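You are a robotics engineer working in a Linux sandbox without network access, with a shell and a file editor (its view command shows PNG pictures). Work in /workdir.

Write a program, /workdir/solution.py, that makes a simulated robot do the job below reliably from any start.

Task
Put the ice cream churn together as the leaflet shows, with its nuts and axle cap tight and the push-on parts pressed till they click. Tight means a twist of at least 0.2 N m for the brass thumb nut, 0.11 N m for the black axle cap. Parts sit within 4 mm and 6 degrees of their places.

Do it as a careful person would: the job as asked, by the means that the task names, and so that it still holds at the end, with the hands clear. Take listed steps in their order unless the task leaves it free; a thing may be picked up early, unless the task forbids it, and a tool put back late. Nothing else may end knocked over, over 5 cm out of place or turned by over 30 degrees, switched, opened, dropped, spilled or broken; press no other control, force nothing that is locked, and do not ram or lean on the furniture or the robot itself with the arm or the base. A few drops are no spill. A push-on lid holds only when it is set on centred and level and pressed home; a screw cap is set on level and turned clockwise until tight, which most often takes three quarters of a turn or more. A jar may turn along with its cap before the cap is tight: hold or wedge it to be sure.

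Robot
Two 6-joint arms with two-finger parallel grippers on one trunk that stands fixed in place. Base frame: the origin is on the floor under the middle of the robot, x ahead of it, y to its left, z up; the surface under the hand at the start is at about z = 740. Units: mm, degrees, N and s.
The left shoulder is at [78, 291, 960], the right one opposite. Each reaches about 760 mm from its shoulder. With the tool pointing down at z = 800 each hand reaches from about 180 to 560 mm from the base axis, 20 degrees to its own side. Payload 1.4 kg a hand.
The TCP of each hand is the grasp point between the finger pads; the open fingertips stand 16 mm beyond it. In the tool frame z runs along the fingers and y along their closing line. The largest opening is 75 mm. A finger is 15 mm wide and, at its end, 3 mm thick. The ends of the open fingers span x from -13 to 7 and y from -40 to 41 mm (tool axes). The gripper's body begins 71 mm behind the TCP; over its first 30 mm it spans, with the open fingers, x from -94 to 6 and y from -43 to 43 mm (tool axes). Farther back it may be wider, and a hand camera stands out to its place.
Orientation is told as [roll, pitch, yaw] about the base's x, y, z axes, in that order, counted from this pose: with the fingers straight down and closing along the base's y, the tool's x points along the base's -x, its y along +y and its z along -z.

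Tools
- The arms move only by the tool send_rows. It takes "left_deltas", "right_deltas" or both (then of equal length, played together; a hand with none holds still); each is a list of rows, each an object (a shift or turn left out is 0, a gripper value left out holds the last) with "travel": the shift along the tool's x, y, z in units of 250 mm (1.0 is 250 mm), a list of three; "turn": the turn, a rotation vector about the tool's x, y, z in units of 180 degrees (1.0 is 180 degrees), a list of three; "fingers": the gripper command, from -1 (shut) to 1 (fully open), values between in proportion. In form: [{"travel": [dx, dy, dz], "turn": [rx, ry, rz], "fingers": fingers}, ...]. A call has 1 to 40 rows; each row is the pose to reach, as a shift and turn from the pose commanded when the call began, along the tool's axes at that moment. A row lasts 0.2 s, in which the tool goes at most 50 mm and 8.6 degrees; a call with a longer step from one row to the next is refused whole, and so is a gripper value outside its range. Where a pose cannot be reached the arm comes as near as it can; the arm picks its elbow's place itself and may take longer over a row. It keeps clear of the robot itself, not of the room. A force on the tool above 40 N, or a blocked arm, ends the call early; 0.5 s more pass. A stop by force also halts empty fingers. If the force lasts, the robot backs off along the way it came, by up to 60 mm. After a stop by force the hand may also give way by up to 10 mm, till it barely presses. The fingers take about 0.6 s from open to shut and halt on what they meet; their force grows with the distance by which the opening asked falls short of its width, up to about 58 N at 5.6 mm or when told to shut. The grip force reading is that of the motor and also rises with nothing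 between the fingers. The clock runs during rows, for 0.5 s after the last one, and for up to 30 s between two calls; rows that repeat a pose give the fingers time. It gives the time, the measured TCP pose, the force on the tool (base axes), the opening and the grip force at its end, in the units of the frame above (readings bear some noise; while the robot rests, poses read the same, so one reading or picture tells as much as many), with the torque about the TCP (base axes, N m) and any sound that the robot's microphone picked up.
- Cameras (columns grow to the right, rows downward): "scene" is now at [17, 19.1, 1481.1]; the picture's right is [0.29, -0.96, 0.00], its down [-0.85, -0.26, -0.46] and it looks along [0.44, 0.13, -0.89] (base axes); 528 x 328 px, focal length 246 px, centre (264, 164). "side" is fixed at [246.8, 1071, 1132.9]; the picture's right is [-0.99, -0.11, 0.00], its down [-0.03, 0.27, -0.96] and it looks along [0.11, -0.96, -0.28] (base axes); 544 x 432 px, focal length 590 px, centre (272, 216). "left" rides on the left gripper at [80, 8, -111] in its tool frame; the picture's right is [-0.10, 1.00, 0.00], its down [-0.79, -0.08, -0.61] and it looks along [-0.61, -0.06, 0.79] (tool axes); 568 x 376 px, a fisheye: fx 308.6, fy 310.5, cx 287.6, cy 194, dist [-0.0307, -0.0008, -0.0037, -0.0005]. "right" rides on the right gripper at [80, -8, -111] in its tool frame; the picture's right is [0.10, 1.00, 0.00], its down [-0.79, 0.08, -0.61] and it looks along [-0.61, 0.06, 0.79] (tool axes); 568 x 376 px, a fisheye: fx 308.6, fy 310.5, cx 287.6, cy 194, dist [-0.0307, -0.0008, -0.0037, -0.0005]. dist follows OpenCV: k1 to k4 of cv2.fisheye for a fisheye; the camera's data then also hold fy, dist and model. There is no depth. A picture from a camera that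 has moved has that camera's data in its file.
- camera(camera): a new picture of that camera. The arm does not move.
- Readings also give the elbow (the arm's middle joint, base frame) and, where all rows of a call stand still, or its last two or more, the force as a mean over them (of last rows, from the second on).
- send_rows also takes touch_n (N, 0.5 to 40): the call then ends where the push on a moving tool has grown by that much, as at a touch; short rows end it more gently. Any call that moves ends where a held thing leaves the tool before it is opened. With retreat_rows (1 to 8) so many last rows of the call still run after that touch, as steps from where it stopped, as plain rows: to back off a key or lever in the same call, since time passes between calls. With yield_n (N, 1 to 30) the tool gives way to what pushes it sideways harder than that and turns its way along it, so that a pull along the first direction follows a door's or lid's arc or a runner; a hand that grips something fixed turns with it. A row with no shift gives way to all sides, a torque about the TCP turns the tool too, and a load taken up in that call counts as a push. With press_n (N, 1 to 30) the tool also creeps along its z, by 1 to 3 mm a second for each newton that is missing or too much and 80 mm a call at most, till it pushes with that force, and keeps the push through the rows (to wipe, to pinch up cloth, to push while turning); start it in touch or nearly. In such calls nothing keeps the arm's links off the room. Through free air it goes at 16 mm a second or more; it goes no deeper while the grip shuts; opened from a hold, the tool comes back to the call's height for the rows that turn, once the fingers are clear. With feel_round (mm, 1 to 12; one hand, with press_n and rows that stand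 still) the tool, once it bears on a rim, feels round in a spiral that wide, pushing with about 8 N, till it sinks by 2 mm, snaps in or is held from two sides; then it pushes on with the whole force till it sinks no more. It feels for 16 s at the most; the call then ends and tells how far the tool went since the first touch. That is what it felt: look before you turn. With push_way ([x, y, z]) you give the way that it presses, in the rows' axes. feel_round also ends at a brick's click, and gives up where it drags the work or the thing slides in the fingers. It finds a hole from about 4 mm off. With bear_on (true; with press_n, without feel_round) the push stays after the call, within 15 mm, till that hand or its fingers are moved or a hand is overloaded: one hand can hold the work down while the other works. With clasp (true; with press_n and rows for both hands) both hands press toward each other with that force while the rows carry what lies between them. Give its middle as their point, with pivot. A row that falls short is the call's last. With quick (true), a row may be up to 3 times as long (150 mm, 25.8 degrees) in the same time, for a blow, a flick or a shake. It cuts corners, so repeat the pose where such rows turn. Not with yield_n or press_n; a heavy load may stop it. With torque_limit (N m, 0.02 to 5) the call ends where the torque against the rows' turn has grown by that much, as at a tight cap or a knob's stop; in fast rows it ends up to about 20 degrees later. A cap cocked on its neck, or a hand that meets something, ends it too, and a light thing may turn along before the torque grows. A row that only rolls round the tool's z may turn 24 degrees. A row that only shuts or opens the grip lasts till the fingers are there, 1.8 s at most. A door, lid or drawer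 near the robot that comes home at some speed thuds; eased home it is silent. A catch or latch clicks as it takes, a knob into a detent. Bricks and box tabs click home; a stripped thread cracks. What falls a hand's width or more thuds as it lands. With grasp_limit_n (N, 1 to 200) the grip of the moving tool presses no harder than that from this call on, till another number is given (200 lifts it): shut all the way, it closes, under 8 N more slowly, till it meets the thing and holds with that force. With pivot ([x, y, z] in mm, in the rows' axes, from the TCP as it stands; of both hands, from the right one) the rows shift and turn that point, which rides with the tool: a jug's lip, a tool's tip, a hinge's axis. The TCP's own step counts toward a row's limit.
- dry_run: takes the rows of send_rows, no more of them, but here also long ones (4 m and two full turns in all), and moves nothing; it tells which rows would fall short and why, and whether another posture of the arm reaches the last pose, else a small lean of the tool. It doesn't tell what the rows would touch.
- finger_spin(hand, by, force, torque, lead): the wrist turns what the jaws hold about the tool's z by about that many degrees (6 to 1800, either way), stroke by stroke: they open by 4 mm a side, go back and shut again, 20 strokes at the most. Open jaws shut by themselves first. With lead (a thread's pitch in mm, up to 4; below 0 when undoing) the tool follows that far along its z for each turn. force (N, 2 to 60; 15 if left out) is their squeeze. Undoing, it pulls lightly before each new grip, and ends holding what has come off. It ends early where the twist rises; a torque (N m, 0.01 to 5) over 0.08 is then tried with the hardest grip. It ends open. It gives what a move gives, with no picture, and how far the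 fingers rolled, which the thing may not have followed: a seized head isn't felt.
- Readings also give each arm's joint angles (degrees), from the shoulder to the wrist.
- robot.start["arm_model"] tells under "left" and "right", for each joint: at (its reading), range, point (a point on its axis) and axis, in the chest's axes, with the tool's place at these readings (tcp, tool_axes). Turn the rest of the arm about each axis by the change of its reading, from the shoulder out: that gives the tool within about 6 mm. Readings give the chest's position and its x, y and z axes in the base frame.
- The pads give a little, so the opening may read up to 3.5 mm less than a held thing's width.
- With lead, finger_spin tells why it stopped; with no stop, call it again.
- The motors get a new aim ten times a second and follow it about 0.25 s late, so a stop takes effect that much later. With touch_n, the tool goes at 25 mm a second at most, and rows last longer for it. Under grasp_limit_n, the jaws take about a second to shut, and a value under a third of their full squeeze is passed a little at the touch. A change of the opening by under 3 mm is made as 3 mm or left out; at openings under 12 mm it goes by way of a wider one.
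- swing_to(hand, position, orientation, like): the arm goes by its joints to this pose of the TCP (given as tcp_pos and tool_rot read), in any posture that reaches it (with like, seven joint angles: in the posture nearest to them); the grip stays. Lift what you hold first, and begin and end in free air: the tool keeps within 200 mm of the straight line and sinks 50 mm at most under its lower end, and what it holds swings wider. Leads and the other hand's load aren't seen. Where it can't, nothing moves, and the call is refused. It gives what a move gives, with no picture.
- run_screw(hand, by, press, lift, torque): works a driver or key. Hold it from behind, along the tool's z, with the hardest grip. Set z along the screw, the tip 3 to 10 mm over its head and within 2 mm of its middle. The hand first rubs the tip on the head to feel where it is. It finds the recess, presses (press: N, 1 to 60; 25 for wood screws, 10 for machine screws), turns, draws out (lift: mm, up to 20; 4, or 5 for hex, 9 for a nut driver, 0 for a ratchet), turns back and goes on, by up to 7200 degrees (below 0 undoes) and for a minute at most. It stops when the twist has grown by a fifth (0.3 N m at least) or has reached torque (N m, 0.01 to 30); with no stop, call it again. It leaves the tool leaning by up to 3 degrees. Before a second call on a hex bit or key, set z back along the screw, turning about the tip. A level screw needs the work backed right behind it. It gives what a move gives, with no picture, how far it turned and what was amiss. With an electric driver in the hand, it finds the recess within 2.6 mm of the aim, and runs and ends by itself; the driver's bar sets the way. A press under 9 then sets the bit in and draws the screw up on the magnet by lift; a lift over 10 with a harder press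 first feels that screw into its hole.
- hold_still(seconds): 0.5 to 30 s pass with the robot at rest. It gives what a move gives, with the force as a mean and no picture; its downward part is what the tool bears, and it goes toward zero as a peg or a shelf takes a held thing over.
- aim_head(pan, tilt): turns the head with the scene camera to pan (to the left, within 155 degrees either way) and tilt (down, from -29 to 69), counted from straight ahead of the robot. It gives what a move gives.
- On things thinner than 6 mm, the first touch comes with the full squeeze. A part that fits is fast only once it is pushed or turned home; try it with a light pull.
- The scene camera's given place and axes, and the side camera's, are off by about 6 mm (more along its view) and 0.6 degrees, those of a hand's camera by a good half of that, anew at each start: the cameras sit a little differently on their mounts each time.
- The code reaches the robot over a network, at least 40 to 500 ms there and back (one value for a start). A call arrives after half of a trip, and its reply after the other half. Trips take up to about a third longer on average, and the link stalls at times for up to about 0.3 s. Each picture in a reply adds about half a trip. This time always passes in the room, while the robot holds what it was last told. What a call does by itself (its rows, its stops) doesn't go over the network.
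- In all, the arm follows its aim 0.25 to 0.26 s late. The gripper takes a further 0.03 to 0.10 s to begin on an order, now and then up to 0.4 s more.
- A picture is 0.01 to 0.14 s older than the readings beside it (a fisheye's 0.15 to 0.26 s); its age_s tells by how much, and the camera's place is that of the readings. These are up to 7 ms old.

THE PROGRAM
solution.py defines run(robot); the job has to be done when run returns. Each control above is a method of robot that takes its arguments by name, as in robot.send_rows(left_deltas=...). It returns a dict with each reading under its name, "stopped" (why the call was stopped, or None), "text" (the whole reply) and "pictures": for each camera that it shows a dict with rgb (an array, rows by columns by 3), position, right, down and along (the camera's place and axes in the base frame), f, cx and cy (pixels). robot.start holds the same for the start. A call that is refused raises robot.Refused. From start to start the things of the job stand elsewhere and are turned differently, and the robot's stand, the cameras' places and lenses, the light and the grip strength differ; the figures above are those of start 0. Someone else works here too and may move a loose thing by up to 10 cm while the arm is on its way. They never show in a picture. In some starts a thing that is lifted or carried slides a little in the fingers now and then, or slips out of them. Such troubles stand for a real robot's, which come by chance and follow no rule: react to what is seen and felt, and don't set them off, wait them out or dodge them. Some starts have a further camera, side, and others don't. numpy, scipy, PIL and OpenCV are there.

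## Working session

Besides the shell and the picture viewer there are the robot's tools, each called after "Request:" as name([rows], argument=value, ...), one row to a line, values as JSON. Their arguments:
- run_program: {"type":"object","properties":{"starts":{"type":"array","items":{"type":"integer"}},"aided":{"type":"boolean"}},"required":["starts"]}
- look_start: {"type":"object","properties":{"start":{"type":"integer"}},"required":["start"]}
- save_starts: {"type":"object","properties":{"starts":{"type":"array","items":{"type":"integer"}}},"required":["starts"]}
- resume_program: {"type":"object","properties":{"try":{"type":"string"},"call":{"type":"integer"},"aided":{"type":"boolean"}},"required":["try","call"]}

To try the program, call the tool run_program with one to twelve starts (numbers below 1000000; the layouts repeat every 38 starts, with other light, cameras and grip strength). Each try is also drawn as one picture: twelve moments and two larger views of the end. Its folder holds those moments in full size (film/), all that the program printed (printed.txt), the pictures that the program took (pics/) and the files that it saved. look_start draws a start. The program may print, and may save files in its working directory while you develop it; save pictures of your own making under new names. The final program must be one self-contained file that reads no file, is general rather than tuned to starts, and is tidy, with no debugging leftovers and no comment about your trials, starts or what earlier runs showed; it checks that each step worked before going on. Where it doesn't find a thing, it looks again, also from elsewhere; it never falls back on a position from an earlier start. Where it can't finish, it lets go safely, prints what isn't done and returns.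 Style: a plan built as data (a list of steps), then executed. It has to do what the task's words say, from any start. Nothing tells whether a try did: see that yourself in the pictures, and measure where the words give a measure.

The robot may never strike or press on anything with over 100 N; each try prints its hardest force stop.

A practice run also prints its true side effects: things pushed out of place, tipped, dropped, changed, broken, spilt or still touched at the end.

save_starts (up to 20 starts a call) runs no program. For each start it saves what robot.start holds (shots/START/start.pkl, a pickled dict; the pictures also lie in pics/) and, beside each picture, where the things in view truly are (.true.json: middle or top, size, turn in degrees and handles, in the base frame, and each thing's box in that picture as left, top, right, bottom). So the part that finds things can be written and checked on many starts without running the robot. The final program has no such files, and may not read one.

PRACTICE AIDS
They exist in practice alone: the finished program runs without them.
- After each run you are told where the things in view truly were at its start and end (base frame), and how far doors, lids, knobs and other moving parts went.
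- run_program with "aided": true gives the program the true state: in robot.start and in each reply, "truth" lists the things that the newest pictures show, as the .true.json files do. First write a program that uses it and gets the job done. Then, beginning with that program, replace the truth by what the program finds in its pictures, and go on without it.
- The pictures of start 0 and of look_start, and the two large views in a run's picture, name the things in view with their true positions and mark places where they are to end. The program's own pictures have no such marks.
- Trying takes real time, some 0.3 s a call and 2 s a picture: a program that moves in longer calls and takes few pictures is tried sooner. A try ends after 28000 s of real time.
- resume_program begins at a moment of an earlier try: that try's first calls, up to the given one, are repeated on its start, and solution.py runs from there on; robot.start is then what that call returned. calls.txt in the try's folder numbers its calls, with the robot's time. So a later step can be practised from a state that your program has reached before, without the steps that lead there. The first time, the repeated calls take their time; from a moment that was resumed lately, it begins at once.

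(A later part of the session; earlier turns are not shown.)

```bash
cd /workdir && ls && wc -l src/* dev/*.py && ls runs | tail -30
```

```text
build.py
dev
mont.py
pics
runs
shots
solution.py
src
src_old1
start0
tools_truth.py
v
   125 src/a_geom.py
    97 src/b_kin.py
   133 src/c_view.py
   196 src/d_shape.py
   161 src/e_fit.py
   216 src/f_find.py
   170 src/g_arm.py
   138 src/h_room.py
    55 src/i_survey.py
   204 src/j_grasp.py
   221 src/k_handle.py
   193 src/l_mount.py
   111 src/m_plan.py
    82 dev/a_geom0.py
    61 dev/ba.py
    26 dev/base0.py
    82 dev/collect1.py
    28 dev/collect2.py
  2020 dev/core.py
    16 dev/crops.py
    46 dev/e1.py
     3 dev/e10.py
   121 dev/e2.py
    22 dev/e3.py
    40 dev/e4.py
    64 dev/e5.py
    87 dev/e6.py
   560 dev/e7.py
    30 dev/e8.py
     3 dev/e9.py
     4 dev/ed.py
    10 dev/fc.py
    35 dev/fits.py
    39 dev/fv.py
    58 dev/hooks.py
    25 dev/kin0.py
    24 dev/lay.py
    15 dev/lint.py
    90 dev/main.py
    55 dev/off.py
    16 dev/offh.py
    46 dev/p1.py
    14 dev/p2.py
     8 dev/p3.py
    12 dev/plays.py
    15 dev/plot.py
    10 dev/rect.py
     4 dev/said.py
    43 dev/shapes0.py
    53 dev/t1.py
    30 dev/t10.py
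    27 dev/t11.py
     8 dev/t12.py
     7 dev/t13.py
    14 dev/t14.py
     8 dev/t15.py
    15 dev/t16.py
    11 dev/t17.py
    10 dev/t18.py
     7 dev/t19.py
    19 dev/t2.py
    17 dev/t20.py
     6 dev/t21.py
     9 dev/t22.py
     8 dev/t23.py
     6 dev/t24.py
    16 dev/t25.py
     8 dev/t26.py
    14 dev/t27.py
     5 dev/t28.py
    20 dev/t29.py
    19 dev/t3.py
    51 dev/t4.py
     7 dev/t5.py
    11 dev/t6.py
     8 dev/t7.py
     5 dev/t8.py
    22 dev/t9.py
    28 dev/tune.py
    27 dev/views.py
    96 dev/vis0.py
    76 dev/x1.py
    12 dev/x2.py
    13 dev/x3.py
  6527 total
014_start5
015_start29
016_start29
017_start29
018_start29
019_start29
020_start29
021_start29
022_start29
023_start29
024_start29
025_start29
026_start29
027_start29
028_start29
029_start29
030_start29
031_start0
031_start29
031_start5
032_start0
032_start12
032_start15
032_start19
032_start24
032_start27
032_start34
032_start37
032_start4
032_start8
```

```bash
cd /workdir && cat src/a_geom.py src/b_kin.py src/c_view.py src/d_shape.py
```

```text
import contextlib
import itertools
from dataclasses import dataclass
from functools import cache, cached_property

import cv2
import numpy as np
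from scipy.spatial.transform import Rotation


# ---------------------------------------------------------------- poses
# Lengths are in mm and angles in degrees. A pose is a 4 x 4 matrix; all
# helpers also take stacks of them.

X, Y, UP = np.eye(3)
TABLE, BOARD = 740.0, 748.0


def turn(vector):
    """Rotation matrix of a rotation vector."""
    vector = np.asarray(vector, float)
    flat = Rotation.from_rotvec(np.radians(vector.reshape(-1, 3))).as_matrix()
    return flat.reshape(vector.shape[:-1] + (3, 3))


def turn_vector(matrix):
    flat = Rotation.from_matrix(matrix.reshape(-1, 3, 3)).as_rotvec(degrees=True)
    return flat.reshape(matrix.shape[:-1])


def pose(position=(0, 0, 0), rotation=np.eye(3)):
    position = np.asarray(position, float)
    out = np.zeros(np.broadcast_shapes(position.shape[:-1], rotation.shape[:-2]) + (4, 4))
    out[..., :3, :3], out[..., :3, 3], out[..., 3, 3] = rotation, position, 1
    return out


def plane_turn(i, j, degrees):
    a = np.radians(degrees)
    out = np.zeros(np.shape(a) + (4, 4)) + np.eye(4)
    out[..., i, i] = out[..., j, j] = np.cos(a)
    out[..., j, i], out[..., i, j] = np.sin(a), -np.sin(a)
    return out


def rx(degrees):
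    return plane_turn(1, 2, degrees)


def ry(degrees):
    return plane_turn(2, 0, degrees)


def rz(degrees):
    return plane_turn(0, 1, degrees)


def at(x=0.0, y=0.0, z=0.0):
    return pose(np.stack(np.broadcast_arrays(x, y, z), -1))


def origin(t):
    return t[..., :3, 3]


def axis(t, i=2):
    return t[..., :3, i]


def inv(t):
    back = np.swapaxes(t[..., :3, :3], -1, -2)
    return pose(-(back @ t[..., :3, 3:])[..., 0], back)


def rotate(t, vectors):
    return np.asarray(vectors) @ np.swapaxes(t[..., :3, :3], -1, -2)


def apply(t, points):
    """One point, or rows of points, carried by each pose."""
    return rotate(t, points) + (origin(t) if np.ndim(points) == 1 else origin(t)[..., None, :])


def twist(v):
    """Pose of a shift and a rotation vector."""
    v = np.asarray(v, float)
    return pose(v[..., :3], turn(v[..., 3:]))


def untwist(t):
    return np.concatenate([origin(t), turn_vector(t[..., :3, :3])], -1)


def norm(v):
    return np.sqrt(dot(v, v))


def dot(a, b):
    return np.einsum("...i,...i", a, b)


def unit(v):
    return v / np.maximum(norm(v), 1e-9)[..., None]


def wrap(degrees, period=360.0):
    return (degrees + period / 2) % period - period / 2


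def heading(v):
    return np.degrees(np.arctan2(v[..., 1], v[..., 0]))


def angle(a, b):
    return np.degrees(np.arccos(np.clip(dot(unit(a), unit(b)), -1, 1)))


def level(t):
    """The upright pose with the same origin and heading."""
    return pose(origin(t)) @ rz(heading(axis(t, 0)))


def grid(*values):
    """All combinations of the values, one flat array for each argument."""
    return [g.ravel() for g in np.meshgrid(*values, indexing="ij")]


# ---------------------------------------------------------------- the arms' geometry

SIDES = {"left": 1, "right": -1}
JOINT_RANGE = np.array([[-100, 100], [-40, 118], [24, 160], [-88, 88], [2, 178], [-118, 118.0]])
WRIST_TO_TCP = np.array([44.0, 0.0, 166.3])


def links(side, q):
    """Poses of the six joints and of the tool."""
    q = np.moveaxis(np.asarray(q, float), -1, 0)
    steps = [at(60, 300 * side, 960) @ rz(-side * q[0]), at(20) @ ry(q[1]), at(z=264) @ ry(q[2]),
             at(-60, 0, 245) @ ry(q[3]), at(z=74) @ rx(-side * (q[4] - 90)), rz(-side * q[5]),
             pose(WRIST_TO_TCP)]
    return list(itertools.accumulate(steps, np.matmul))


def joints_for(side, tool):
    """Joint angles of a tool pose; NaN where it is too far away."""
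    wrist = apply(tool, -WRIST_TO_TCP) - [60, 300 * side, 960]
    swing = heading(wrist)
    m = rz(-swing) @ tool
    pitch = np.arctan2(m[..., 0, 2], m[..., 2, 2]) % (2 * np.pi)
    out = norm(wrist[..., :2]) - 20 - 74 * np.sin(pitch)
    up = wrist[..., 2] - 74 * np.cos(pitch)
    forearm = np.hypot(60, 245)
    cosine = (out ** 2 + up ** 2 - 264 ** 2 - forearm ** 2) / (2 * 264 * forearm)
    bend = np.arccos(np.where(abs(cosine) <= 1, cosine, np.nan))
    q2 = np.arctan2(out, up) - np.arctan2(forearm * np.sin(bend), 264 + forearm * np.cos(bend))
    q3 = bend + np.arctan2(60, 245)
    q5 = np.pi / 2 + side * np.arcsin(np.clip(m[..., 1, 2], -1, 1))
    q6 = -side * np.arctan2(m[..., 1, 0], m[..., 1, 1])
    return np.degrees(np.stack([np.radians(-side * swing), q2, q3, pitch - q2 - q3, q5, q6], -1))


def joint_margin(q):
    """Degrees to the nearest end of a joint's range; negative beyond it."""
    return np.nan_to_num(np.minimum(q - JOINT_RANGE[:, 0], JOINT_RANGE[:, 1] - q).min(-1), nan=-99.0)


def joint_axes(side, frames):
    return [sign * axis(f, i) for f, (sign, i)
            in zip(frames, [(-side, 2), (1, 1), (1, 1), (1, 1), (-side, 0), (-side, 2)])]


def joint_torques(side, frames, point, force, moment=np.zeros(3)):
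    """What a force (N) at a point and a moment (N m) put on each joint."""
    return np.stack([dot(np.cross(point - origin(f), force) / 1000 + moment, a)
                     for f, a in zip(frames, joint_axes(side, frames))], -1)


def droop(side, q):
    """How far the links hang beyond what the motors read, by flex and play."""
    f = links(side, q)
    masses = [(1.2, (origin(f[1]) + origin(f[2])) / 2), (1.0, (origin(f[2]) + origin(f[3])) / 2),
              (0.45, apply(f[3], 52 * UP)), (0.4, apply(f[4], 26 * UP)), (0.6, apply(f[5], 4 * X + 86 * UP))]
    load = sum(joint_torques(side, f, centre, -9.81 * mass * UP) * (np.arange(6) <= link)
               for link, (mass, centre) in enumerate(masses, 1))
    return load * [0, 0.035, 0, 0.3, 0.9, 0] + np.tanh(load / 0.03) * [0, 0, 0, 0.12, 0, 0]


class Calibration:
    """How one arm and its camera truly stand, given what the motors read.

    `errors` holds six numbers each for the stand, the joints' zeros and the camera's mount.
    """

    USUAL = np.r_[0, 0, 0, 0, -0.9, 0, np.zeros(12)]
    SPREAD = np.array([1.5, 1.5, 1.5, 0.15, 0.35, 0.05, 0.4, 0.7, 0.5, 4, 2.5, 2.5, 0.3, 0.3, 0.4, 0.15, 0.15, 0.15])
    READY = np.array([0, 5, 95, 80, 90, 0.0])
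    SHOULDER_PLAY = 0.15

    def __init__(self, side, mount, errors=USUAL):
        self.side, self.given_mount, self.errors = side, mount, errors
        self.zeros = errors[6:12]
        self.mount = twist(errors[12:]) @ mount
        read, true = origin(links(side, [self.READY, self.READY + self.zeros])[-1])
        self.stand = pose(read) @ twist(errors[:6]) @ pose(-true)

    def changed(self, by):
        return Calibration(self.side, self.given_mount, self.errors + by)

    def true_joints(self, q, swing=0):
        """`swing` is the sign of the shoulder's last move, which sets its play."""
        q = q + self.zeros - np.multiply.outer(swing * self.SHOULDER_PLAY, np.eye(6)[0])
        return q + droop(self.side, q)

    def tool(self, q, swing=0):
        return self.stand @ links(self.side, self.true_joints(q, swing))[-1]

    def rough_joints(self, tool):
        return joints_for(self.side, inv(self.stand) @ tool) - self.zeros

    def joints(self, tool, swing=0):
        q = self.rough_joints(tool)
        return 2 * q + self.zeros - self.true_joints(q, swing)


# ---------------------------------------------------------------- pictures

FINGER = np.array([(6, 27, -68), (6.44, 22.75, -50), (6.11, 7.51, -12.66), (5.95, 2.68, 14.87), (5.57, 0, 14.44),
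                   (-4.81, 0, 14.58), (-14.82, 0, 4), (-25.07, 0.45, -8), (-46.41, 1.94, -32), (-80, 2, -70)])


def sample(image, pixels):
    flat = np.asarray(pixels, np.float32).reshape(-1, 2)
    rows = np.pad(flat, ((0, 512 - len(flat) % 512), (0, 0))).reshape(-1, 512, 2)
    out = cv2.remap(image, rows, None, cv2.INTER_LINEAR, borderMode=cv2.BORDER_CONSTANT)
    return out.reshape((-1,) + image.shape[2:])[:len(flat)].reshape(pixels.shape[:-1] + image.shape[2:])


def grain(rgb, clear):
    """For each pixel: cosine and sine of twice the direction of its edge, if any, and whether it is clear."""
    u, v = (cv2.Sobel(rgb, cv2.CV_32F, i, 1 - i, scale=0.125) for i in (1, 0))
    uu, vv, uv = (cv2.transform(a * b, np.ones((1, 3))) * clear for a, b in ((u, u), (v, v), (u, v)))
    return cv2.merge([(vv - uu) / (uu + vv + 50), -2 * uv / (uu + vv + 50), np.float32(clear)])


class View:
    """A picture of a hand's fisheye camera, with the posture that it was taken in."""

    SCATTER = np.array([0.3, 0.3, 0.3, 0.07, 0.07, 0.07])

    def __init__(self, arm, picture):
        self.arm, self.q, self.swing, self.opening = arm, arm.q, arm.swing, arm.opening
        self.rgb = np.asarray(picture["rgb"], np.uint8)
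        self.smooth = cv2.GaussianBlur(self.rgb, (0, 0), 0.6)
        self.focal = np.array([picture["f"], picture["fy"]], np.float32)
        self.centre = np.array([picture["cx"], picture["cy"]], np.float32)
        self.dist = [float(k) for k in picture["dist"]]
        camera = arm.calibration.tool(self.q, self.swing) @ arm.calibration.mount
        self.nudge, self.scatter = untwist(inv(camera) @ arm.drift @ camera), self.SCATTER
        self.place()

    def place(self):
        """`nudge` is what this one picture lies off the calibrated arm."""
        self.camera = self.arm.calibration.tool(self.q, self.swing) @ self.arm.calibration.mount @ twist(self.nudge)
        self.tool = self.camera @ inv(self.arm.calibration.mount)

    @cached_property
    def clear(self):
        """1 where the picture shows the room, 0 on the gripper and the border."""
        mask = np.zeros(self.rgb.shape[:2], np.uint8)
        cv2.circle(mask, tuple(map(int, self.centre)), 315, 1, -1)
        mask[:3] = mask[-3:] = mask[:, :3] = mask[:, -3:] = 0
        finger = FINGER + self.opening / 2 * Y
        palm = np.array([(0, -45, -62), (0, 45, -62), (6, 66, -66), (-15, 66, -100), (-15, -66, -100), (6, -66, -66)])
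        for corners in (finger, finger * [1, -1, 1], palm):
            points = np.linspace(corners, np.roll(corners, -1, 0), 6, axis=1).reshape(-1, 3)
            outline = [np.int32(self.project(apply(inv(self.arm.calibration.mount), points)).round())]
            cv2.polylines(cv2.fillPoly(mask, outline, 0), outline, True, 0, 6)
        return mask

    @cached_property
    def grain(self):
        """The picture's grain, blurred and at half size."""
        return cv2.resize(cv2.GaussianBlur(grain(self.smooth, self.clear), (0, 0), 1), None, fx=0.5, fy=0.5)

    def bend(self, theta):
        k, t = self.dist, np.minimum(theta * theta, 2.5)
        return 1 + t * (k[0] + t * (k[1] + t * (k[2] + t * k[3])))

    def project(self, p):
        """Pixels of points given in the camera's frame."""
        r = np.hypot(p[..., 0], p[..., 1]) + 1e-6
        theta = np.arctan2(r, p[..., 2])
        return p[..., :2] * (theta * self.bend(theta) / r)[..., None] * self.focal + self.centre

    def rays(self, pixels):
        flat = (pixels - self.centre) / self.focal
        theta = norm(flat)
        for _ in range(4):
            theta = norm(flat) / self.bend(theta)
        return np.concatenate([unit(flat) * np.sin(theta)[..., None], np.cos(theta)[..., None]], -1)


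def camera_slopes(arm, views):
    """How each view's camera moves, in its own frame, with each of the arm's errors."""
    q, swing = np.array([v.q for v in views]), np.array([v.swing for v in views])
    cameras = np.array([c.tool(q, swing) @ c.mount for c in
                        [arm.calibration] + [arm.calibration.changed(0.01 * e) for e in np.eye(18)]])
    mine = np.array([v.arm is arm for v in views])
    return np.moveaxis(untwist(inv(cameras[0]) @ cameras[1:]), 0, -1) / 0.01 * mine[:, None, None]


def matched_rays(views):
    """Pairs of views and the rays along which both see the same detail."""
    sift, found = cv2.SIFT_create(500, contrastThreshold=0.025), []
    for view in views:
        keys, marks = sift.detectAndCompute(cv2.cvtColor(view.rgb, cv2.COLOR_RGB2GRAY), view.clear)
        found.append((np.array([k.pt for k in keys]) - 0.25, marks))
    pairs, rays = [], []
    for i, j in itertools.combinations(range(len(views)), 2):
        if min(len(found[i][0]), len(found[j][0])) > 1:
            for best, second in cv2.BFMatcher().knnMatch(found[i][1], found[j][1], k=2):
                a, b = found[i][0][best.queryIdx], found[j][0][best.trainIdx]
                if best.distance < 0.7 * second.distance and norm(a - b) > 8:
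                    pairs.append((i, j))
                    rays.append((views[i].rays(a), views[j].rays(b)))
    return np.array(pairs), np.array(rays)


def calibrate_by_details(arms, views):
    """First calibration: rays to the same detail have to meet."""
    pairs, rays = matched_rays(views)

    def misses(cameras):
        way = (cameras[pairs][..., :3, :3] @ rays[..., None])[..., 0]
        base = unit(origin(cameras)[pairs[:, 0]] - origin(cameras)[pairs[:, 1]])
        planes = np.cross(way, base[:, None])
        return np.degrees(dot(planes[:, 0], way[:, 1]) / norm(norm(planes)))

    spread = np.tile(Calibration.SPREAD, len(arms))
    for scale in np.geomspace(3, 0.15, 12):
        cameras = np.array([v.camera for v in views])
        slopes = np.concatenate([camera_slopes(arm, views) for arm in arms], -1)
        miss = misses(cameras)
        slope = np.array([misses(cameras @ twist(0.01 * s)) - miss for s in np.moveaxis(slopes, -1, 0)]).T / 0.01
        off = np.concatenate([arm.calibration.errors - Calibration.USUAL for arm in arms])
        step = np.zeros(len(off))
        for _ in range(4):
            weight = 0.3 / (scale ** 2 + (miss + slope @ step) ** 2) / (1 + ((miss + slope @ step) / scale / 3) ** 2)
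            step = -np.linalg.solve(slope.T * weight @ slope + np.diag(spread ** -2),
                                    slope.T * weight @ miss + off / spread ** 2)
        for arm, change in zip(arms, step.reshape(len(arms), -1)):
            arm.calibration = arm.calibration.changed(change)
        for view in views:
            view.place()
    return len(miss), np.mean(abs(miss) < 0.3)


# ---------------------------------------------------------------- shapes

# A sharp rim shows from all sides, a soft one only against what lies behind it.
NONE, SHARP, SOFT = range(3)


class Shape:
    """A solid of upright tubes and blocks, with sample points on its edges."""

    def __init__(self, step):
        self.step, self.tubes, self.blocks = step, [], []
        self.edges, self.soft_edges, self.walls = np.zeros((0, 2, 3)), np.zeros((0, 2, 3)), np.zeros((0, 5))

    def spaced(self, length):
        count = max(1, int(length / self.step + 0.01))
        return (np.arange(count)[:, None] + 0.5) / count

    def lines(self, *corners):
        corners = np.array(corners, float)
        for a, b in zip(corners, corners[1:]):
            points = a + self.spaced(norm(b - a)) * (b - a)
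            self.edges = np.r_[self.edges, np.stack([points, 0 * points + unit(b - a)], 1)]
        return self

    def ring(self, r, z, x=0, rim=SHARP):
        turns = rz(360 * self.spaced(max(2 * np.pi * r, 14 * self.step))[:, 0])
        points = np.stack([r * axis(turns, 0) + [x, 0, z], axis(turns, 1)], 1)
        if rim == SHARP:
            self.edges = np.r_[self.edges, points]
        elif rim == SOFT:
            self.soft_edges = np.r_[self.soft_edges, points]
        return self

    def tube(self, r, z0, z1, x=0, bore=0, rims=(SHARP, SHARP)):
        """`r` and `bore` are radii, or pairs of them for foot and top."""
        r, bore = np.broadcast_to(r, 2), np.broadcast_to(bore, 2)
        self.tubes.append((x, z0, z1, r, bore))
        for radius, z, rim in zip([*r, *bore], (z0, z1) * 2, rims * 2):
            if radius:
                self.ring(radius, z, x, rim)
        t = self.spaced(z1 - z0)
        self.walls = np.r_[self.walls, [x, 0, z0, r[0], (r[1] - r[0]) / (z1 - z0)] + t * [0, 0, z1 - z0, r[1] - r[0], 0]]
        return self

    def block(self, *spans):
        low, high = np.sort(spans).T
        self.blocks.append(((low + high) / 2, (high - low) / 2))
        for a, b in itertools.combinations(itertools.product(*spans), 2):
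            if np.not_equal(a, b).sum() == 1:
                self.lines(a, b)
        return self

    def finish(self):
        """Drops the edges where pieces merge, and scatters points through the solid."""
        points, along = self.edges[:, :1], self.edges[:, 1:]
        around = np.radians(np.arange(5, 360, 15))[:, None]
        across = unit(np.cross(along, [0.3, 0.5, 0.8]))
        probes = points + 0.3 * (np.cos(around) * across + np.sin(around) * np.cross(along, across))
        filled = (self.distance(probes) < 0).mean(1)
        self.edges = self.edges[(abs(filled - 0.5) > 0.1) & (filled < 0.95)]
        self.hull = np.r_[self.edges[:, 0], self.soft_edges[:, 0],
                          *[self.walls[:, :3] + self.walls[:, 3:4] * way for way in (X, -X, Y, -Y)]]
        low, high = self.hull.min(0), self.hull.max(0)
        self.centre = (low + high) / 2
        self.radius = norm(self.hull - self.centre).max()
        cloud = np.random.default_rng(0).uniform(low, high, (6000, 3))
        self.core = cloud[self.distance(cloud) < -0.7]
        return self

    def distance(self, p):
        """Distance of points from the solid, negative inside."""
        gaps = [abs(p - centre) - half for centre, half in self.blocks]
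        for x, z0, z1, r, bore in self.tubes:
            out, z = np.hypot(p[..., 0] - x, p[..., 1]), p[..., 2]
            wall = out - np.interp(z, (z0, z1), r)
            if bore[0]:
                wall = np.maximum(wall, np.interp(z, (z0, z1), bore) - out)
            gaps.append(np.stack([wall, np.maximum(z0 - z, z - z1)], -1))
        return np.min([norm(np.maximum(g, 0)) + np.minimum(g.max(-1), 0) for g in gaps], 0)

    def hides(self, p, eye, skin=0.15):
        """Whether the solid stands between each point and the eye."""
        way, hidden = eye - p + 1e-6, np.zeros(len(p), bool)
        for centre, half in self.blocks:
            middle, span = (centre - p) / way, (half - skin) / abs(way)
            hidden |= np.maximum((middle - span).max(1), 0) < np.minimum((middle + span).min(1), 1)
        for x, z0, z1, r, bore in self.tubes:
            start = p - x * X
            ends = np.sort(np.clip(([[z0 + skin], [z1 - skin]] - p[:, 2]) / way[:, 2], 0, 1), 0)
            nearest = np.clip(-dot(start[:, :2], way[:, :2]) / dot(way[:, :2], way[:, :2]), *ends)
            stops = start + np.r_[ends, [nearest]][..., None] * way
            out, z = norm(stops[..., :2]), stops[..., 2]
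            through = (out < np.interp(z, (z0, z1), bore) + skin).all(0)
            hidden |= (ends[0] < ends[1]) & (out < np.interp(z, (z0, z1), r) - skin).any(0) & ~through
        return hidden

    def outline(self, eye):
        """Points and directions of the edges and contours that the eye sees."""
        middle, r, flare = self.walls[:, :3], self.walls[:, 3:4], self.walls[:, 4:]
        cosine = (r[:, 0] + flare[:, 0] * (eye - middle)[:, 2]) / (norm((eye - middle)[:, :2]) + 1e-6)
        soft = self.soft_edges[:, 0]
        found = [self.edges, self.soft_edges[self.distance(soft + unit(soft - eye)) > 0.01]]
        for sign in (-1, 1):
            out = axis(rz(heading(eye - middle) + sign * np.degrees(np.arccos(np.clip(cosine, -1, 1)))), 0)
            found.append(np.stack([middle + r * out, unit(flare * out + UP)], 1)[abs(cosine) < 0.95])
        found = np.concatenate(found)
        found = found[abs(dot(found[:, 1], unit(eye - found[:, 0]))) < 0.97]
        return found[~self.hides(found[:, 0], eye)].transpose(1, 0, 2)


def pail_shape():
    s = Shape(6).tube((70.3, 78), 0, 112.2, bore=(62.3, 69.8)).tube(66, 0, 10, rims=(NONE, NONE))
    s.tube(50.2, 10, 13.8, bore=44.3, rims=(NONE, SHARP))
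    for z in (19.5, 29.5, 86, 96):
        s.ring(71.4 + 0.069 * z, z)
    s.step = 2.5
    for k in (-1, 1):
        s.block((k * 76.8, k * 102), (-14, 14), (125, 130)).block((k * 76.8, k * 81.8), (-14, 14), (85, 130))
        s.tube(4, 130, 150, k * 90, rims=(SHARP, NONE))
    s.finish().core = np.c_[*grid((-98, -82, 82, 98), (-10, -7, 7, 10), 127)]
    return s


def dasher_shape():
    s = Shape(4)
    for reach, height in [((27.3, 37), (0, 71)), ((-37, -27.3), (0, 71)), ((-37, 37), (0, 8)), ((-37, 37), (61.7, 71))]:
        s.block(reach, (-2, 2), height).block((-2, 2), reach, height)
    s.tube(4, 0, 71, rims=(NONE, NONE)).step = 1.5
    return s.tube(7, 71, 88).tube(4, 88, 138.6, rims=(NONE, NONE)).finish()


def bridge_shape():
    s = Shape(3).block((-103, 103), (-16, 16), (0, 8)).block((-20, 64), (-27, 27), (8, 12))
    return s.tube(4, 12, 49.6, 36, rims=(SHARP, NONE)).finish().ring(4.7, 8, -90).ring(4.7, 8, 90).ring(5.8, 12)


def gear_shape(teeth, height, bore, hubs=()):
    pitch, corners = 0.9 * teeth, []
    for tooth in rz(np.arange(teeth) * 360 / teeth):
        corners += list(apply(tooth, [(pitch - 2, -1.9, height), (pitch + 1.7, -0.7, height),
                                      (pitch + 1.7, 0.7, height), (pitch - 2, 1.9, height)]))
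    s = Shape(2).tube(pitch - 0.6, 0, height, bore=bore, rims=(NONE, NONE)).ring(bore, 0).ring(bore, height)
    s.walls[:, 3] = pitch + 1.5
    for r, z0, z1 in hubs:
        s.tube(r, z0, z1, bore=bore, rims=(NONE, SHARP))
    return s.finish().lines(*corners, corners[0])


def cover_shape():
    s = Shape(3).block((-45, 45), (-30, 30), (0, 19)).finish()
    s.step = 1.5
    return s.ring(11.9, 19, 14)


def crank_shape():
    s = Shape(2.5).tube(14, 0, 10, bore=8.3).block((10, 55), (-6.6, 6.6), (0, 9.5)).tube(11, 0, 9.5, 60)
    return s.tube(3.8, 9.5, 24, 60, rims=(SHARP, NONE)).finish()


def grip_shape():
    s = Shape(2).tube(11, 0, 15, bore=4.5, rims=(SHARP, NONE)).tube((11, 12), 15, 30, rims=(NONE, SOFT))
    return s.tube((12, 8), 30, 36, rims=(NONE, SOFT)).tube((8, 1), 36, 38, rims=(NONE, NONE)).finish()


def leaflet_shape():
    s = Shape(100)
    for z in range(0, 270, 45):
        s.block((0.36 * z, 193), (-210, 210), (z, z + 45))
    return s.finish()


def finger_shape(opening):
    """The outline of both fingers as the hand's camera sees it."""
    s = Shape(2.5)
    for sign in (-1, 1):
        s.lines(*(FINGER[1:-1] + opening / 2 * Y) * [1, sign, 1])
    return s


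SHAPES = {
    "leaflet": leaflet_shape(),
    "pail": pail_shape(),
    "can": Shape(4).tube(42.15, 0, 100, bore=38.9).tube(40, 0, 4, rims=(NONE, NONE)).finish(),
    "dasher": dasher_shape(),
    "lid": Shape(3).tube(45.1, 0, 9, rims=(NONE, SHARP)).tube(12.9, 9, 22, bore=4.9).finish(),
    "bridge": bridge_shape(),
    "nut": Shape(2).tube(13.15, 4.6, 16.6, bore=4.2).tube(9, 0, 4.6, bore=4.2, rims=(NONE, NONE)).finish(),
    "large gear": gear_shape(26, 10, 4.3, [(10.3, 10, 17), (7.5, 17, 28)]),
    "small gear": gear_shape(14, 10, 4.1),
    "cover": cover_shape(),
    "crank": crank_shape(),
    "grip": grip_shape(),
    "cap": Shape(2).tube(11.8, 0, 11.8, rims=(SOFT, SOFT)).tube((11.8, 4), 11.8, 15.5, rims=(NONE, SOFT)).finish(),
}
```

```bash
cd /workdir && cat src/e_fit.py src/f_find.py
```

```text
# ---------------------------------------------------------------- fitting shapes to pictures

# How far a thing may be off where it is expected: shifts along and turns about x, y and z.
LOOSE = (8, 8, 5, 5, 5, 30)
SEATED = (2, 2, 1, 0.3, 0.3, 2)
IN_HAND = (1.5, 0.3, 1.5, 1.5, 3, 2)
FIXED = (0.01,) * 6


def carry(t):
    """Matrix that tells a small shift and turn of the frame `t` in the frame around it."""
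    r = t[:3, :3]
    return np.block([[r, np.radians(np.cross(origin(t), r.T).T)], [0 * r, r]])


def edge_offsets(view, pixels, normals, reach):
    """How far from each pixel the picture has an edge, along the normal, and how strong that is."""
    steps = np.arange(-reach - 1, reach + 1.01, 0.5)
    across = pixels[:, None] + steps[:, None] * normals[:, None]
    along = (normals[:, ::-1] * [-1.2, 1.2])[:, None]
    strips = sample(view.smooth, np.array([across - along, across, across + along])).astype(np.float32)
    rise = norm((strips[:, :, 2:] - strips[:, :, :-2]).mean(0))
    slant = norm(strips[2] - strips[0])[:, 2:-2] / 2.4
    before, peak, after, steps = rise[:, :-2], rise[:, 1:-1], rise[:, 2:], steps[2:-2]
    merit = np.sqrt(peak) * np.exp(-1.4 * (steps / reach) ** 2) * ((peak > before) & (peak >= after) & (peak > 4 + slant))
    best = np.arange(len(pixels)), merit.argmax(1)
    shift = (before - after)[best] / np.minimum((before - 2 * peak + after)[best], -1e-6) / 4
    return np.where(merit[best] > 0, [steps[best[1]] + shift, peak[best]], 0)


def edge_terms(view, placed, points, directions, reach, masked=True):
    """For edge points of a thing that is `placed` in the camera's frame: how each moves with the
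    thing, how far it is off the picture's edge (px), and how much it counts."""
    p = apply(placed, points)
    seen = sample(view.clear, view.project(p)) >= masked
    pixels = view.project(p[seen])
    slopes = (view.project(p[seen, None] + 0.01 * placed[:3, :3].T) - pixels[:, None]) / 0.01
    normals = unit((directions[seen, :, None] * slopes).sum(1))[:, ::-1] * [-1, 1]
    slopes = dot(slopes, normals[:, None])
    offsets, strength = edge_offsets(view, pixels, normals, reach)
    scale = 0.15 + 0.25 * reach
    weights = strength ** 2 / (strength ** 2 + 100) / (scale ** 2 + offsets ** 2)
    return np.c_[slopes, np.radians(np.cross(points[seen], slopes))], offsets, weights


def calibrate_mount(arm, views):
    """Finds where the fingers truly stand before their camera."""
    points, directions = finger_shape(views[0].opening).edges.transpose(1, 0, 2)
    mount = arm.calibration.mount
    for reach in (24, 16, 10, 6, 4, 2, 2, 1.5):
        terms = [edge_terms(view, inv(mount), points, directions, reach, masked=False) for view in views]
        slopes, offsets, weights = map(np.concatenate, zip(*terms))
        normal = slopes.T * weights @ slopes + np.diag([0, 0, 0, 50, 50, 50])
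        mount = twist(-np.linalg.solve(normal, slopes.T * weights @ offsets)) @ mount
    arm.calibration = Calibration(arm.side, mount)
    return np.median(abs(offsets))


class Thing:
    """A part and its pose: in the room, or in the tool frame of the arm that holds it.

    A held part is seen from one side only; it looks `farther` from the camera than it is. `hints` are
    poses off the table at which it is also looked for, and `turned` is how far it has been screwed on.
    """

    def __init__(self, kind, place):
        self.kind, self.shape, self.pose, self.mounted = kind, SHAPES[kind], place, kind == "pail"
        self.holder, self.hold, self.farther, self.match, self.sightings = None, None, 0.0, 0.0, 0
        self.hints, self.turned = [], 0
        self.expect(place, LOOSE)

    @property
    def middle(self):
        return apply(self.pose, self.shape.centre)

    @property
    def ray(self):
        """The way from its holder's camera to a held part."""
        return unit(self.middle - origin(self.holder.calibration.mount))

    def expect(self, place, spread, frame=np.eye(4)):
        """Tells the fits where it should be, and how far it may stray in a frame that is fixed to it."""
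        self.expected, self.spread, self.frame = place, np.array(spread, float), frame

    def expect_at_rest(self, spread):
        """Expects it flat on the table or on a board, if it nearly is."""
        up = self.pose[2, :3]
        flat = np.sign(up[2]) * UP if abs(up[2]) > 0.7 else unit(up * [1, 1, 0])
        place = self.pose @ pose(self.shape.centre, turn(np.degrees(np.cross(flat, up)))) @ pose(-self.shape.centre)
        foot = apply(place, self.shape.hull)[:, 2].min() if flat[2] < 1 else place[2, 3]
        drop = min(TABLE - foot, BOARD - foot, key=abs)
        if angle(up, flat) * self.shape.radius < 100 and abs(drop) < 6:
            self.expect(at(z=drop) @ place, (8, 8, spread, spread, spread, 30), pose(rotation=place[:3, :3].T))
        else:
            self.expect(self.pose, LOOSE)

    def distance(self, points):
        return self.shape.distance(apply(inv(self.pose), points))

    def seen_from(self, view):
        if not self.holder:
            return inv(view.camera) @ self.pose
        return inv(view.arm.calibration.mount) @ pose(self.farther * self.ray) @ self.pose

    def visible(self, view, others):
        """Points and directions of its edges that the view may show."""
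        placed = self.seen_from(view)
        middle = apply(placed, self.shape.centre)
        if self.holder not in (None, view.arm) or middle[2] + self.shape.radius < 0.55 * norm(middle) \
                or norm(middle) > 450 + 2 * self.shape.radius:
            return np.zeros((2, 0, 3))
        edges = self.shape.outline(origin(inv(placed)))
        for other in others:
            if other is not self and other.holder in (None, view.arm) and other.kind != "cover":
                there = other.seen_from(view)
                centre = apply(there, other.shape.centre)
                if np.radians(angle(centre, middle)) < 1.2 * (other.shape.radius / norm(centre) + self.shape.radius / norm(middle)):
                    edges = edges[:, ~other.shape.hides(apply(inv(there) @ placed, edges[0]), origin(inv(there)))]
        return edges


def adjust(views, things, reaches, others=(), arms=(), steady=False):
    """Fits the things, and the calibration of `arms`, to the edges in the views. Each round looks
    for edges within its reach (px). Leaves in `match` the share of each thing's edges that were seen."""
    first_arm, first_view = 6 * len(things), 6 * len(things) + 18 * len(arms)
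    size = first_view + 6 * len(views)
    for reach in reaches:
        normal, pull, tally = np.zeros((size, size)), np.zeros(size), np.zeros((len(things), 2))

        def add(rows, slopes, offsets, weights):
            normal[:] += rows.T @ (slopes.T * weights @ slopes) @ rows
            pull[:] += rows.T @ (slopes.T * weights @ offsets)

        for i, thing in enumerate(things):
            off = untwist(inv(thing.pose @ thing.frame) @ thing.expected @ thing.frame)
            add(np.eye(6, size, 6 * i), carry(inv(thing.frame)), off, 1 / (thing.spread ** 2 + off ** 2 / 6))
        for i, arm in enumerate(arms):
            add(np.eye(18, size, first_arm + 18 * i), np.eye(18),
                Calibration.USUAL - arm.calibration.errors, Calibration.SPREAD ** -2)
        moves = np.concatenate([np.zeros((len(views), 6, first_arm)), *[camera_slopes(arm, views) for arm in arms],
                                np.eye(6 * len(views)).reshape(len(views), 6, -1)], -1)
        for j, view in enumerate(views):
            add(np.eye(6, size, first_view + 6 * j), np.eye(6), -view.nudge, view.scatter ** -2)
            for i, thing in enumerate(things):
                slopes, offsets, weights = edge_terms(view, thing.seen_from(view), *thing.visible(view, others), reach)
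                if len(offsets):
                    rows = np.eye(6, size, 6 * i) - (0 if thing.holder else carry(inv(thing.seen_from(view))) @ moves[j])
                    add(rows, slopes, offsets, weights / (1 + len(offsets) / 150))
                    tally[i] += (weights * (0.15 + 0.25 * reach) ** 2).sum(), len(offsets)
        step, free = np.zeros(size), first_view if steady else size
        step[:free] = np.linalg.solve(normal[:free, :free], pull[:free])
        for thing, change, (hits, count) in zip(things, step[:first_arm].reshape(-1, 6), tally):
            thing.pose, thing.match, thing.sightings = thing.pose @ twist(change), hits / (count + 10), count
        for arm, change in zip(arms, step[first_arm:first_view].reshape(-1, 18)):
            arm.calibration = arm.calibration.changed(change)
        for view, change in zip(views, step[first_view:].reshape(-1, 6)):
            if not steady:
                view.nudge = view.nudge + change
                view.place()


# ---------------------------------------------------------------- finding things

# Ranges of hue, saturation and lightness, from the logarithms of red / green, blue / green and green.
GREEN = (-185, -125), (0.2, 9), (0, 9)
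WOOD = (-100, -15), (0.11, 9), (0, 9)
PAPER = (-200, 160), (0, 0.11), (4.9, 9)
GLARE = (-200, 160), (0, 0.11), (5.35, 9)
TINTS = {"pail": GREEN, "can": None, "dasher": None, "lid": None, "bridge": GREEN,
         "large gear": ((-92, -76), (0.5, 9), (0, 9)), "crank": GREEN, "nut": ((-86, -64), (0.5, 9), (0, 9)),
         "small gear": ((-64, -36), (0.65, 9), (0, 9)), "grip": ((-22, 15), (0.45, 9), (0, 9)),
         "cap": ((-200, 160), (0, 0.4), (0, 4.3)), "cover": None}
# By how many degrees each part can be turned about its axis and look the same.
PERIODS = {"pail": 180, "can": 1, "dasher": 90, "lid": 1, "bridge": 360, "large gear": 360 / 26, "crank": 360,
           "nut": 1, "small gear": 360 / 14, "grip": 1, "cap": 1, "cover": 360}
UPRIGHT, LYING, UPSIDE_DOWN = RESTS = rx([0, 90, 180])


def tinted(rgb, tint):
    red, green, blue = np.moveaxis(np.log(rgb + np.float32(6)), -1, 0)
    hue = (np.degrees(np.arctan2(blue - green, red - green)) + 200) % 360 - 200
    values = hue, np.hypot(red - green, blue - green), green
    return np.all([(low <= value) & (value <= high) for value, (low, high) in zip(values, tint)], 0)


def tint_share(views, points, tint, farthest=600):
    """For each point, the share of the views that show it in this tint."""
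    hits, count = np.zeros((2,) + points.shape[:-1], np.float32)
    for view in views:
        p = apply(np.float32(inv(view.camera)), np.float32(points))
        near = (norm(p) < farthest) & (p[..., 2] > 0.45 * norm(p))
        pixels = view.project(p[near])
        seen = sample(view.clear, pixels)
        hits[near] += seen * tinted(sample(view.smooth, pixels), tint)
        count[near] += seen
    return hits / (count + 0.3)


@cache
def sketch(kind, direction):
    """A few of a part's edges as they show from one direction."""
    shape = SHAPES[kind]
    way = unit(np.array(np.unravel_index(direction, (5, 5, 5))) - 1.97)
    edges = shape.outline(shape.centre + 350 * way)
    return np.float32(edges[:, np.int32(np.arange(64) * 0.618034 % 1 * edges.shape[1])])


def agreement(view, placed, points, directions):
    """How many edge points lie along the picture's edges at each placing, and how many are in sight."""
    pixels = view.project(apply(placed, points))
    u, v = np.moveaxis(view.project(apply(placed, points + directions)) - pixels, -1, 0)
    straight, slanted, seen = np.moveaxis(sample(view.grain, pixels / 2 - 0.25), -1, 0)
    return (((u * u - v * v) * straight + 2 * u * v * slanted) / (u * u + v * v + 1e-6)).sum(1), seen.sum(1)


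def edge_score(views, kind, poses):
    """How well the pictures' edges run along those of a part at each of the poses."""
    shape, tally = SHAPES[kind], np.zeros((2, len(poses)))
    for view in views:
        middle = apply(inv(view.camera), apply(poses, shape.centre))
        near = np.flatnonzero((norm(middle) < 450 + 2 * shape.radius) & (middle[:, 2] > 0.55 * norm(middle)))
        if len(near):
            placed = np.float32(inv(view.camera) @ poses[near])
            ways = np.int32(np.round(2 * unit(origin(inv(placed)) - shape.centre))) + 2
            keys, which = np.unique(ways @ [25, 5, 1], return_inverse=True)
            tally[:, near] += agreement(view, placed, *np.stack([sketch(kind, key) for key in keys], 1)[:, which])
    return tally[0] / (tally[1] + 64)


def likely_moves(view, things, others, spread, frame=np.eye(4)):
    """Small moves of the things before the camera that lay their edges on the picture's. They are drawn
    with a spread in a frame that is given in the camera's; the first one leaves all as it is."""
    edges = [(thing.seen_from(view), *thing.visible(view, others)) for thing in things]
    edges = np.concatenate([[apply(placed, points), rotate(placed, ways)] for placed, points, ways in edges], 1)
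    edges = edges[:, sample(view.clear, view.project(edges[0])) > 0]
    edges, best, rng = np.float32(edges[:, ::edges.shape[1] // 160 + 1]), np.zeros((1, 6)), np.random.default_rng(2)
    for size in (1, 0.5, 0.25, 0.12):
        tries = (best[:, None] + size * rng.normal(0, spread, (len(best), 600 // len(best), 6))).reshape(-1, 6)
        hits, count = agreement(view, np.float32(frame @ twist(tries) @ inv(frame)), *edges)
        best = tries[np.argsort(0.002 * norm(tries / spread) ** 2 - hits / (count + 20))[:6]]
    return frame @ twist([0 * best[0], best[0]]) @ inv(frame)


def lock_on(view, things, others):
    """Finds where a view was truly taken, from things whose places are known. Returns how well they match."""
    start, found, view.scatter = view.nudge, [], 3 * View.SCATTER
    for thing in things:
        thing.expect(thing.pose, FIXED)
    for move in likely_moves(view, things, others, 2 * view.scatter):
        view.nudge = start - untwist(move)
        view.place()
        adjust([view], things, (3, 2, 1.5), others)
        found.append((np.average([t.match for t in things], weights=[t.sightings + 1 for t in things]), view.nudge))
    match, view.nudge = max(found, key=lambda pair: pair[0])
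    view.place()
    return match


def best_apart(poses, scores, count, gap):
    """The best poses that differ from each other by the gap (mm, on a 30 mm lever)."""
    marks, scores, chosen = apply(poses, 30 * np.eye(3)).reshape(-1, 9), scores.copy(), []
    for _ in range(count):
        chosen.append(scores.argmax())
        scores[norm(marks - marks[chosen[-1]]) < gap * 1.7] -= 9
    return poses[chosen]


class Chart:
    """What some views show of a patch of the table, as seen from straight above, level by level."""

    CELL, STOREY, MARGIN = 3.0, 8.0, 50

    def __init__(self, views, low, high):
        self.views, self.levels = views, {}
        x, y = np.meshgrid(*[np.arange(a, b, self.CELL, np.float32) for a, b in zip(low[:2], high[:2])])
        self.spots = np.stack([x, y, 0 * x], -1)

    def padded(self, layer):
        return np.pad(cv2.GaussianBlur(layer, (0, 0), 0.7), self.MARGIN)

    def shifted(self, layer, by):
        column, row = np.int32(np.round(by[:2] / self.CELL)) + self.MARGIN
        return layer[row:row + self.spots.shape[0], column:column + self.spots.shape[1]]

    def edges(self, z):
        level = round((z - TABLE - 4) / self.STOREY) * self.STOREY + TABLE + 4
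        if level not in self.levels:
            total = 0
            for view in self.views:
                p = apply(np.float32(inv(view.camera) @ at(z=level)), self.spots)
                pixels = view.project(p)
                clear = sample(view.clear, pixels) * (norm(p) < 600)
                total = total + grain(sample(view.smooth, pixels) // 2, cv2.erode(clear, None))
            self.levels[level] = [self.padded(total[..., i] / (total[..., 2] + 1.5)) for i in (0, 1)]
        return self.levels[level]

    def guesses(self, kind, rest, known):
        """Poses in which a part that rests this way up may well stand."""
        shape = SHAPES[kind]
        rest = rest @ pose(-shape.centre)
        rest = at(z=TABLE + 6 - apply(rest, shape.hull)[:, 2].min()) @ rest
        points, directions = sketch(kind, np.int32(np.round(2 * rest[2, :3]) + 2) @ [25, 5, 1])
        core = apply(rest, shape.core[:24])
        colour = self.padded(tint_share(self.views, self.spots + np.median(core[:, 2]) * UP, TINTS[kind])) if TINTS[kind] else None
        poses, scores = [], []
        for spin in rz(np.arange(0, PERIODS[kind] if rest[2, 2] ** 2 > 0.5 else 360, 7.5)):
            score = 0
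            for p, (u, v, _) in zip(apply(spin @ rest, points[:40]), rotate(spin @ rest, directions)):
                straight, slanted = (self.shifted(layer, p) for layer in self.edges(p[2]))
                score = score + straight * np.float32((u * u - v * v) / 40) + slanted * np.float32(u * v / 20)
            if colour is not None:
                for p in apply(spin, core):
                    score = score + self.shifted(colour, p) * np.float32(0.5 / len(core))
                for p in apply(rz(np.arange(0, 360, 30)), (shape.radius + 8) * X):
                    score = score - self.shifted(colour, p) * np.float32(0.5 / 12)
            peaks = (score >= cv2.dilate(score, np.ones((5, 5)))) & (score > 0.3 * score.max())
            poses.append(pose(self.spots[peaks]) @ spin @ rest)
            scores.append(score[peaks])
        poses, scores = np.concatenate(poses), np.concatenate(scores)
        best = np.argsort(-scores)[:3000]
        for other in known:
            best = best[other.distance(apply(poses[best], shape.centre)) > 12]
        return best_apart(poses[best], scores[best], 12, 10) if len(best) else poses[:0]


def search(chart, kind, known, rests, hints=()):
    """The likeliest pose of a part on the chart, or None."""
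    shape, views, rng = SHAPES[kind], chart.views, np.random.default_rng(1)

    def colour(poses):
        return tint_share(views, apply(poses, shape.core[:20]), TINTS[kind]).mean(-1) if TINTS[kind] else 0.8

    def score(poses):
        askew = wrap(angle(axis(poses), UP), 90) / 45
        return (edge_score(views, kind, poses) + 0.15) * (colour(poses) + 0.2) * (1 - 0.4 * askew ** 2)

    poses = np.concatenate([chart.guesses(kind, rest, known) for rest in rests])
    if not len(poses):
        return None
    tilt = min(10, 300 / shape.radius)
    for size, count in (1, 12), (0.8, 8), (0.6, 6), (0.45, 5), (0.3, 4), (0.2, 4):
        moves = rng.normal(size=(len(poses), 50, 6)) * [1.5, 1.5, 3, 10 if kind == "bridge" else tilt, tilt, tilt] * size
        moves[:, 0] = 0
        tries = poses[:, None] @ pose(shape.centre) @ twist(moves) @ pose(-shape.centre)
        scores = score(tries.reshape(-1, 4, 4)).reshape(len(poses), -1)
        elite = np.take_along_axis(moves, np.argsort(-scores)[:, :5, None], 1)
        poses = poses @ pose(shape.centre) @ twist(np.average(elite, 1, [6, 3, 2, 1, 1])) @ pose(-shape.centre)
        poses = best_apart(poses, scores.max(1), count, 4)
    found = [Thing(kind, place) for place in [*poses, *hints]]
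    for thing in found:
        adjust(views, [thing], (4, 3, 2, 1.5), known, steady=True)
        thing.match *= (colour(thing.pose) + 0.2) * thing.sightings / (thing.sightings + 0.5 * len(shape.hull))
    return max(found, key=lambda thing: thing.match)


def find_leaflet(chart):
    """The leaflet shows on the table as a long pale strip with wood before it."""
    pale = np.subtract(*[tint_share(chart.views, chart.spots + (TABLE + 4) * UP, tint, 800) for tint in (PAPER, WOOD)])
    x, y, yaw = grid(np.arange(450, 950, 8), np.arange(-300, 500, 8), np.arange(-30, 31, 3))
    marks = [(dx, dy, np.sign(dx)) for dx in (-8, 8, -20, 20) for dy in range(-200, 201, 50)]
    marks += [(10, k * dy, weight) for k in (-1, 1) for dy, weight in ((203, 2), (222, -2), (240, -2), (270, -2))]
    start = x + 1j * y - complex(*chart.spots[0, 0, :2])
    score = sum(weight * sample(pale, ((start + complex(dx, dy) * 1j ** (yaw / 90)) / chart.CELL)[:, None].view(float))
                for dx, dy, weight in marks)
    best = score.argmax()
    return Thing("leaflet", at(x[best], y[best], TABLE) @ rz(yaw[best]))


def bare_table(chart):
    """For each cell of the chart, how far it is from the boards and from the table's edge."""
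    wood, glare = (tint_share(chart.views, chart.spots + TABLE * UP, tint) for tint in (WOOD, GLARE))
    bare = np.uint8(cv2.blur(wood + glare, (3, 3)) > 0.35)
    bare = cv2.morphologyEx(bare, cv2.MORPH_OPEN, np.ones((23, 23)))
    bare = cv2.morphologyEx(bare, cv2.MORPH_CLOSE, np.ones((29, 29)))
    return chart.CELL * cv2.distanceTransform(np.pad(bare * (wood.mean(0) > 0.25), 1), cv2.DIST_L2, 5)[1:-1, 1:-1]
```

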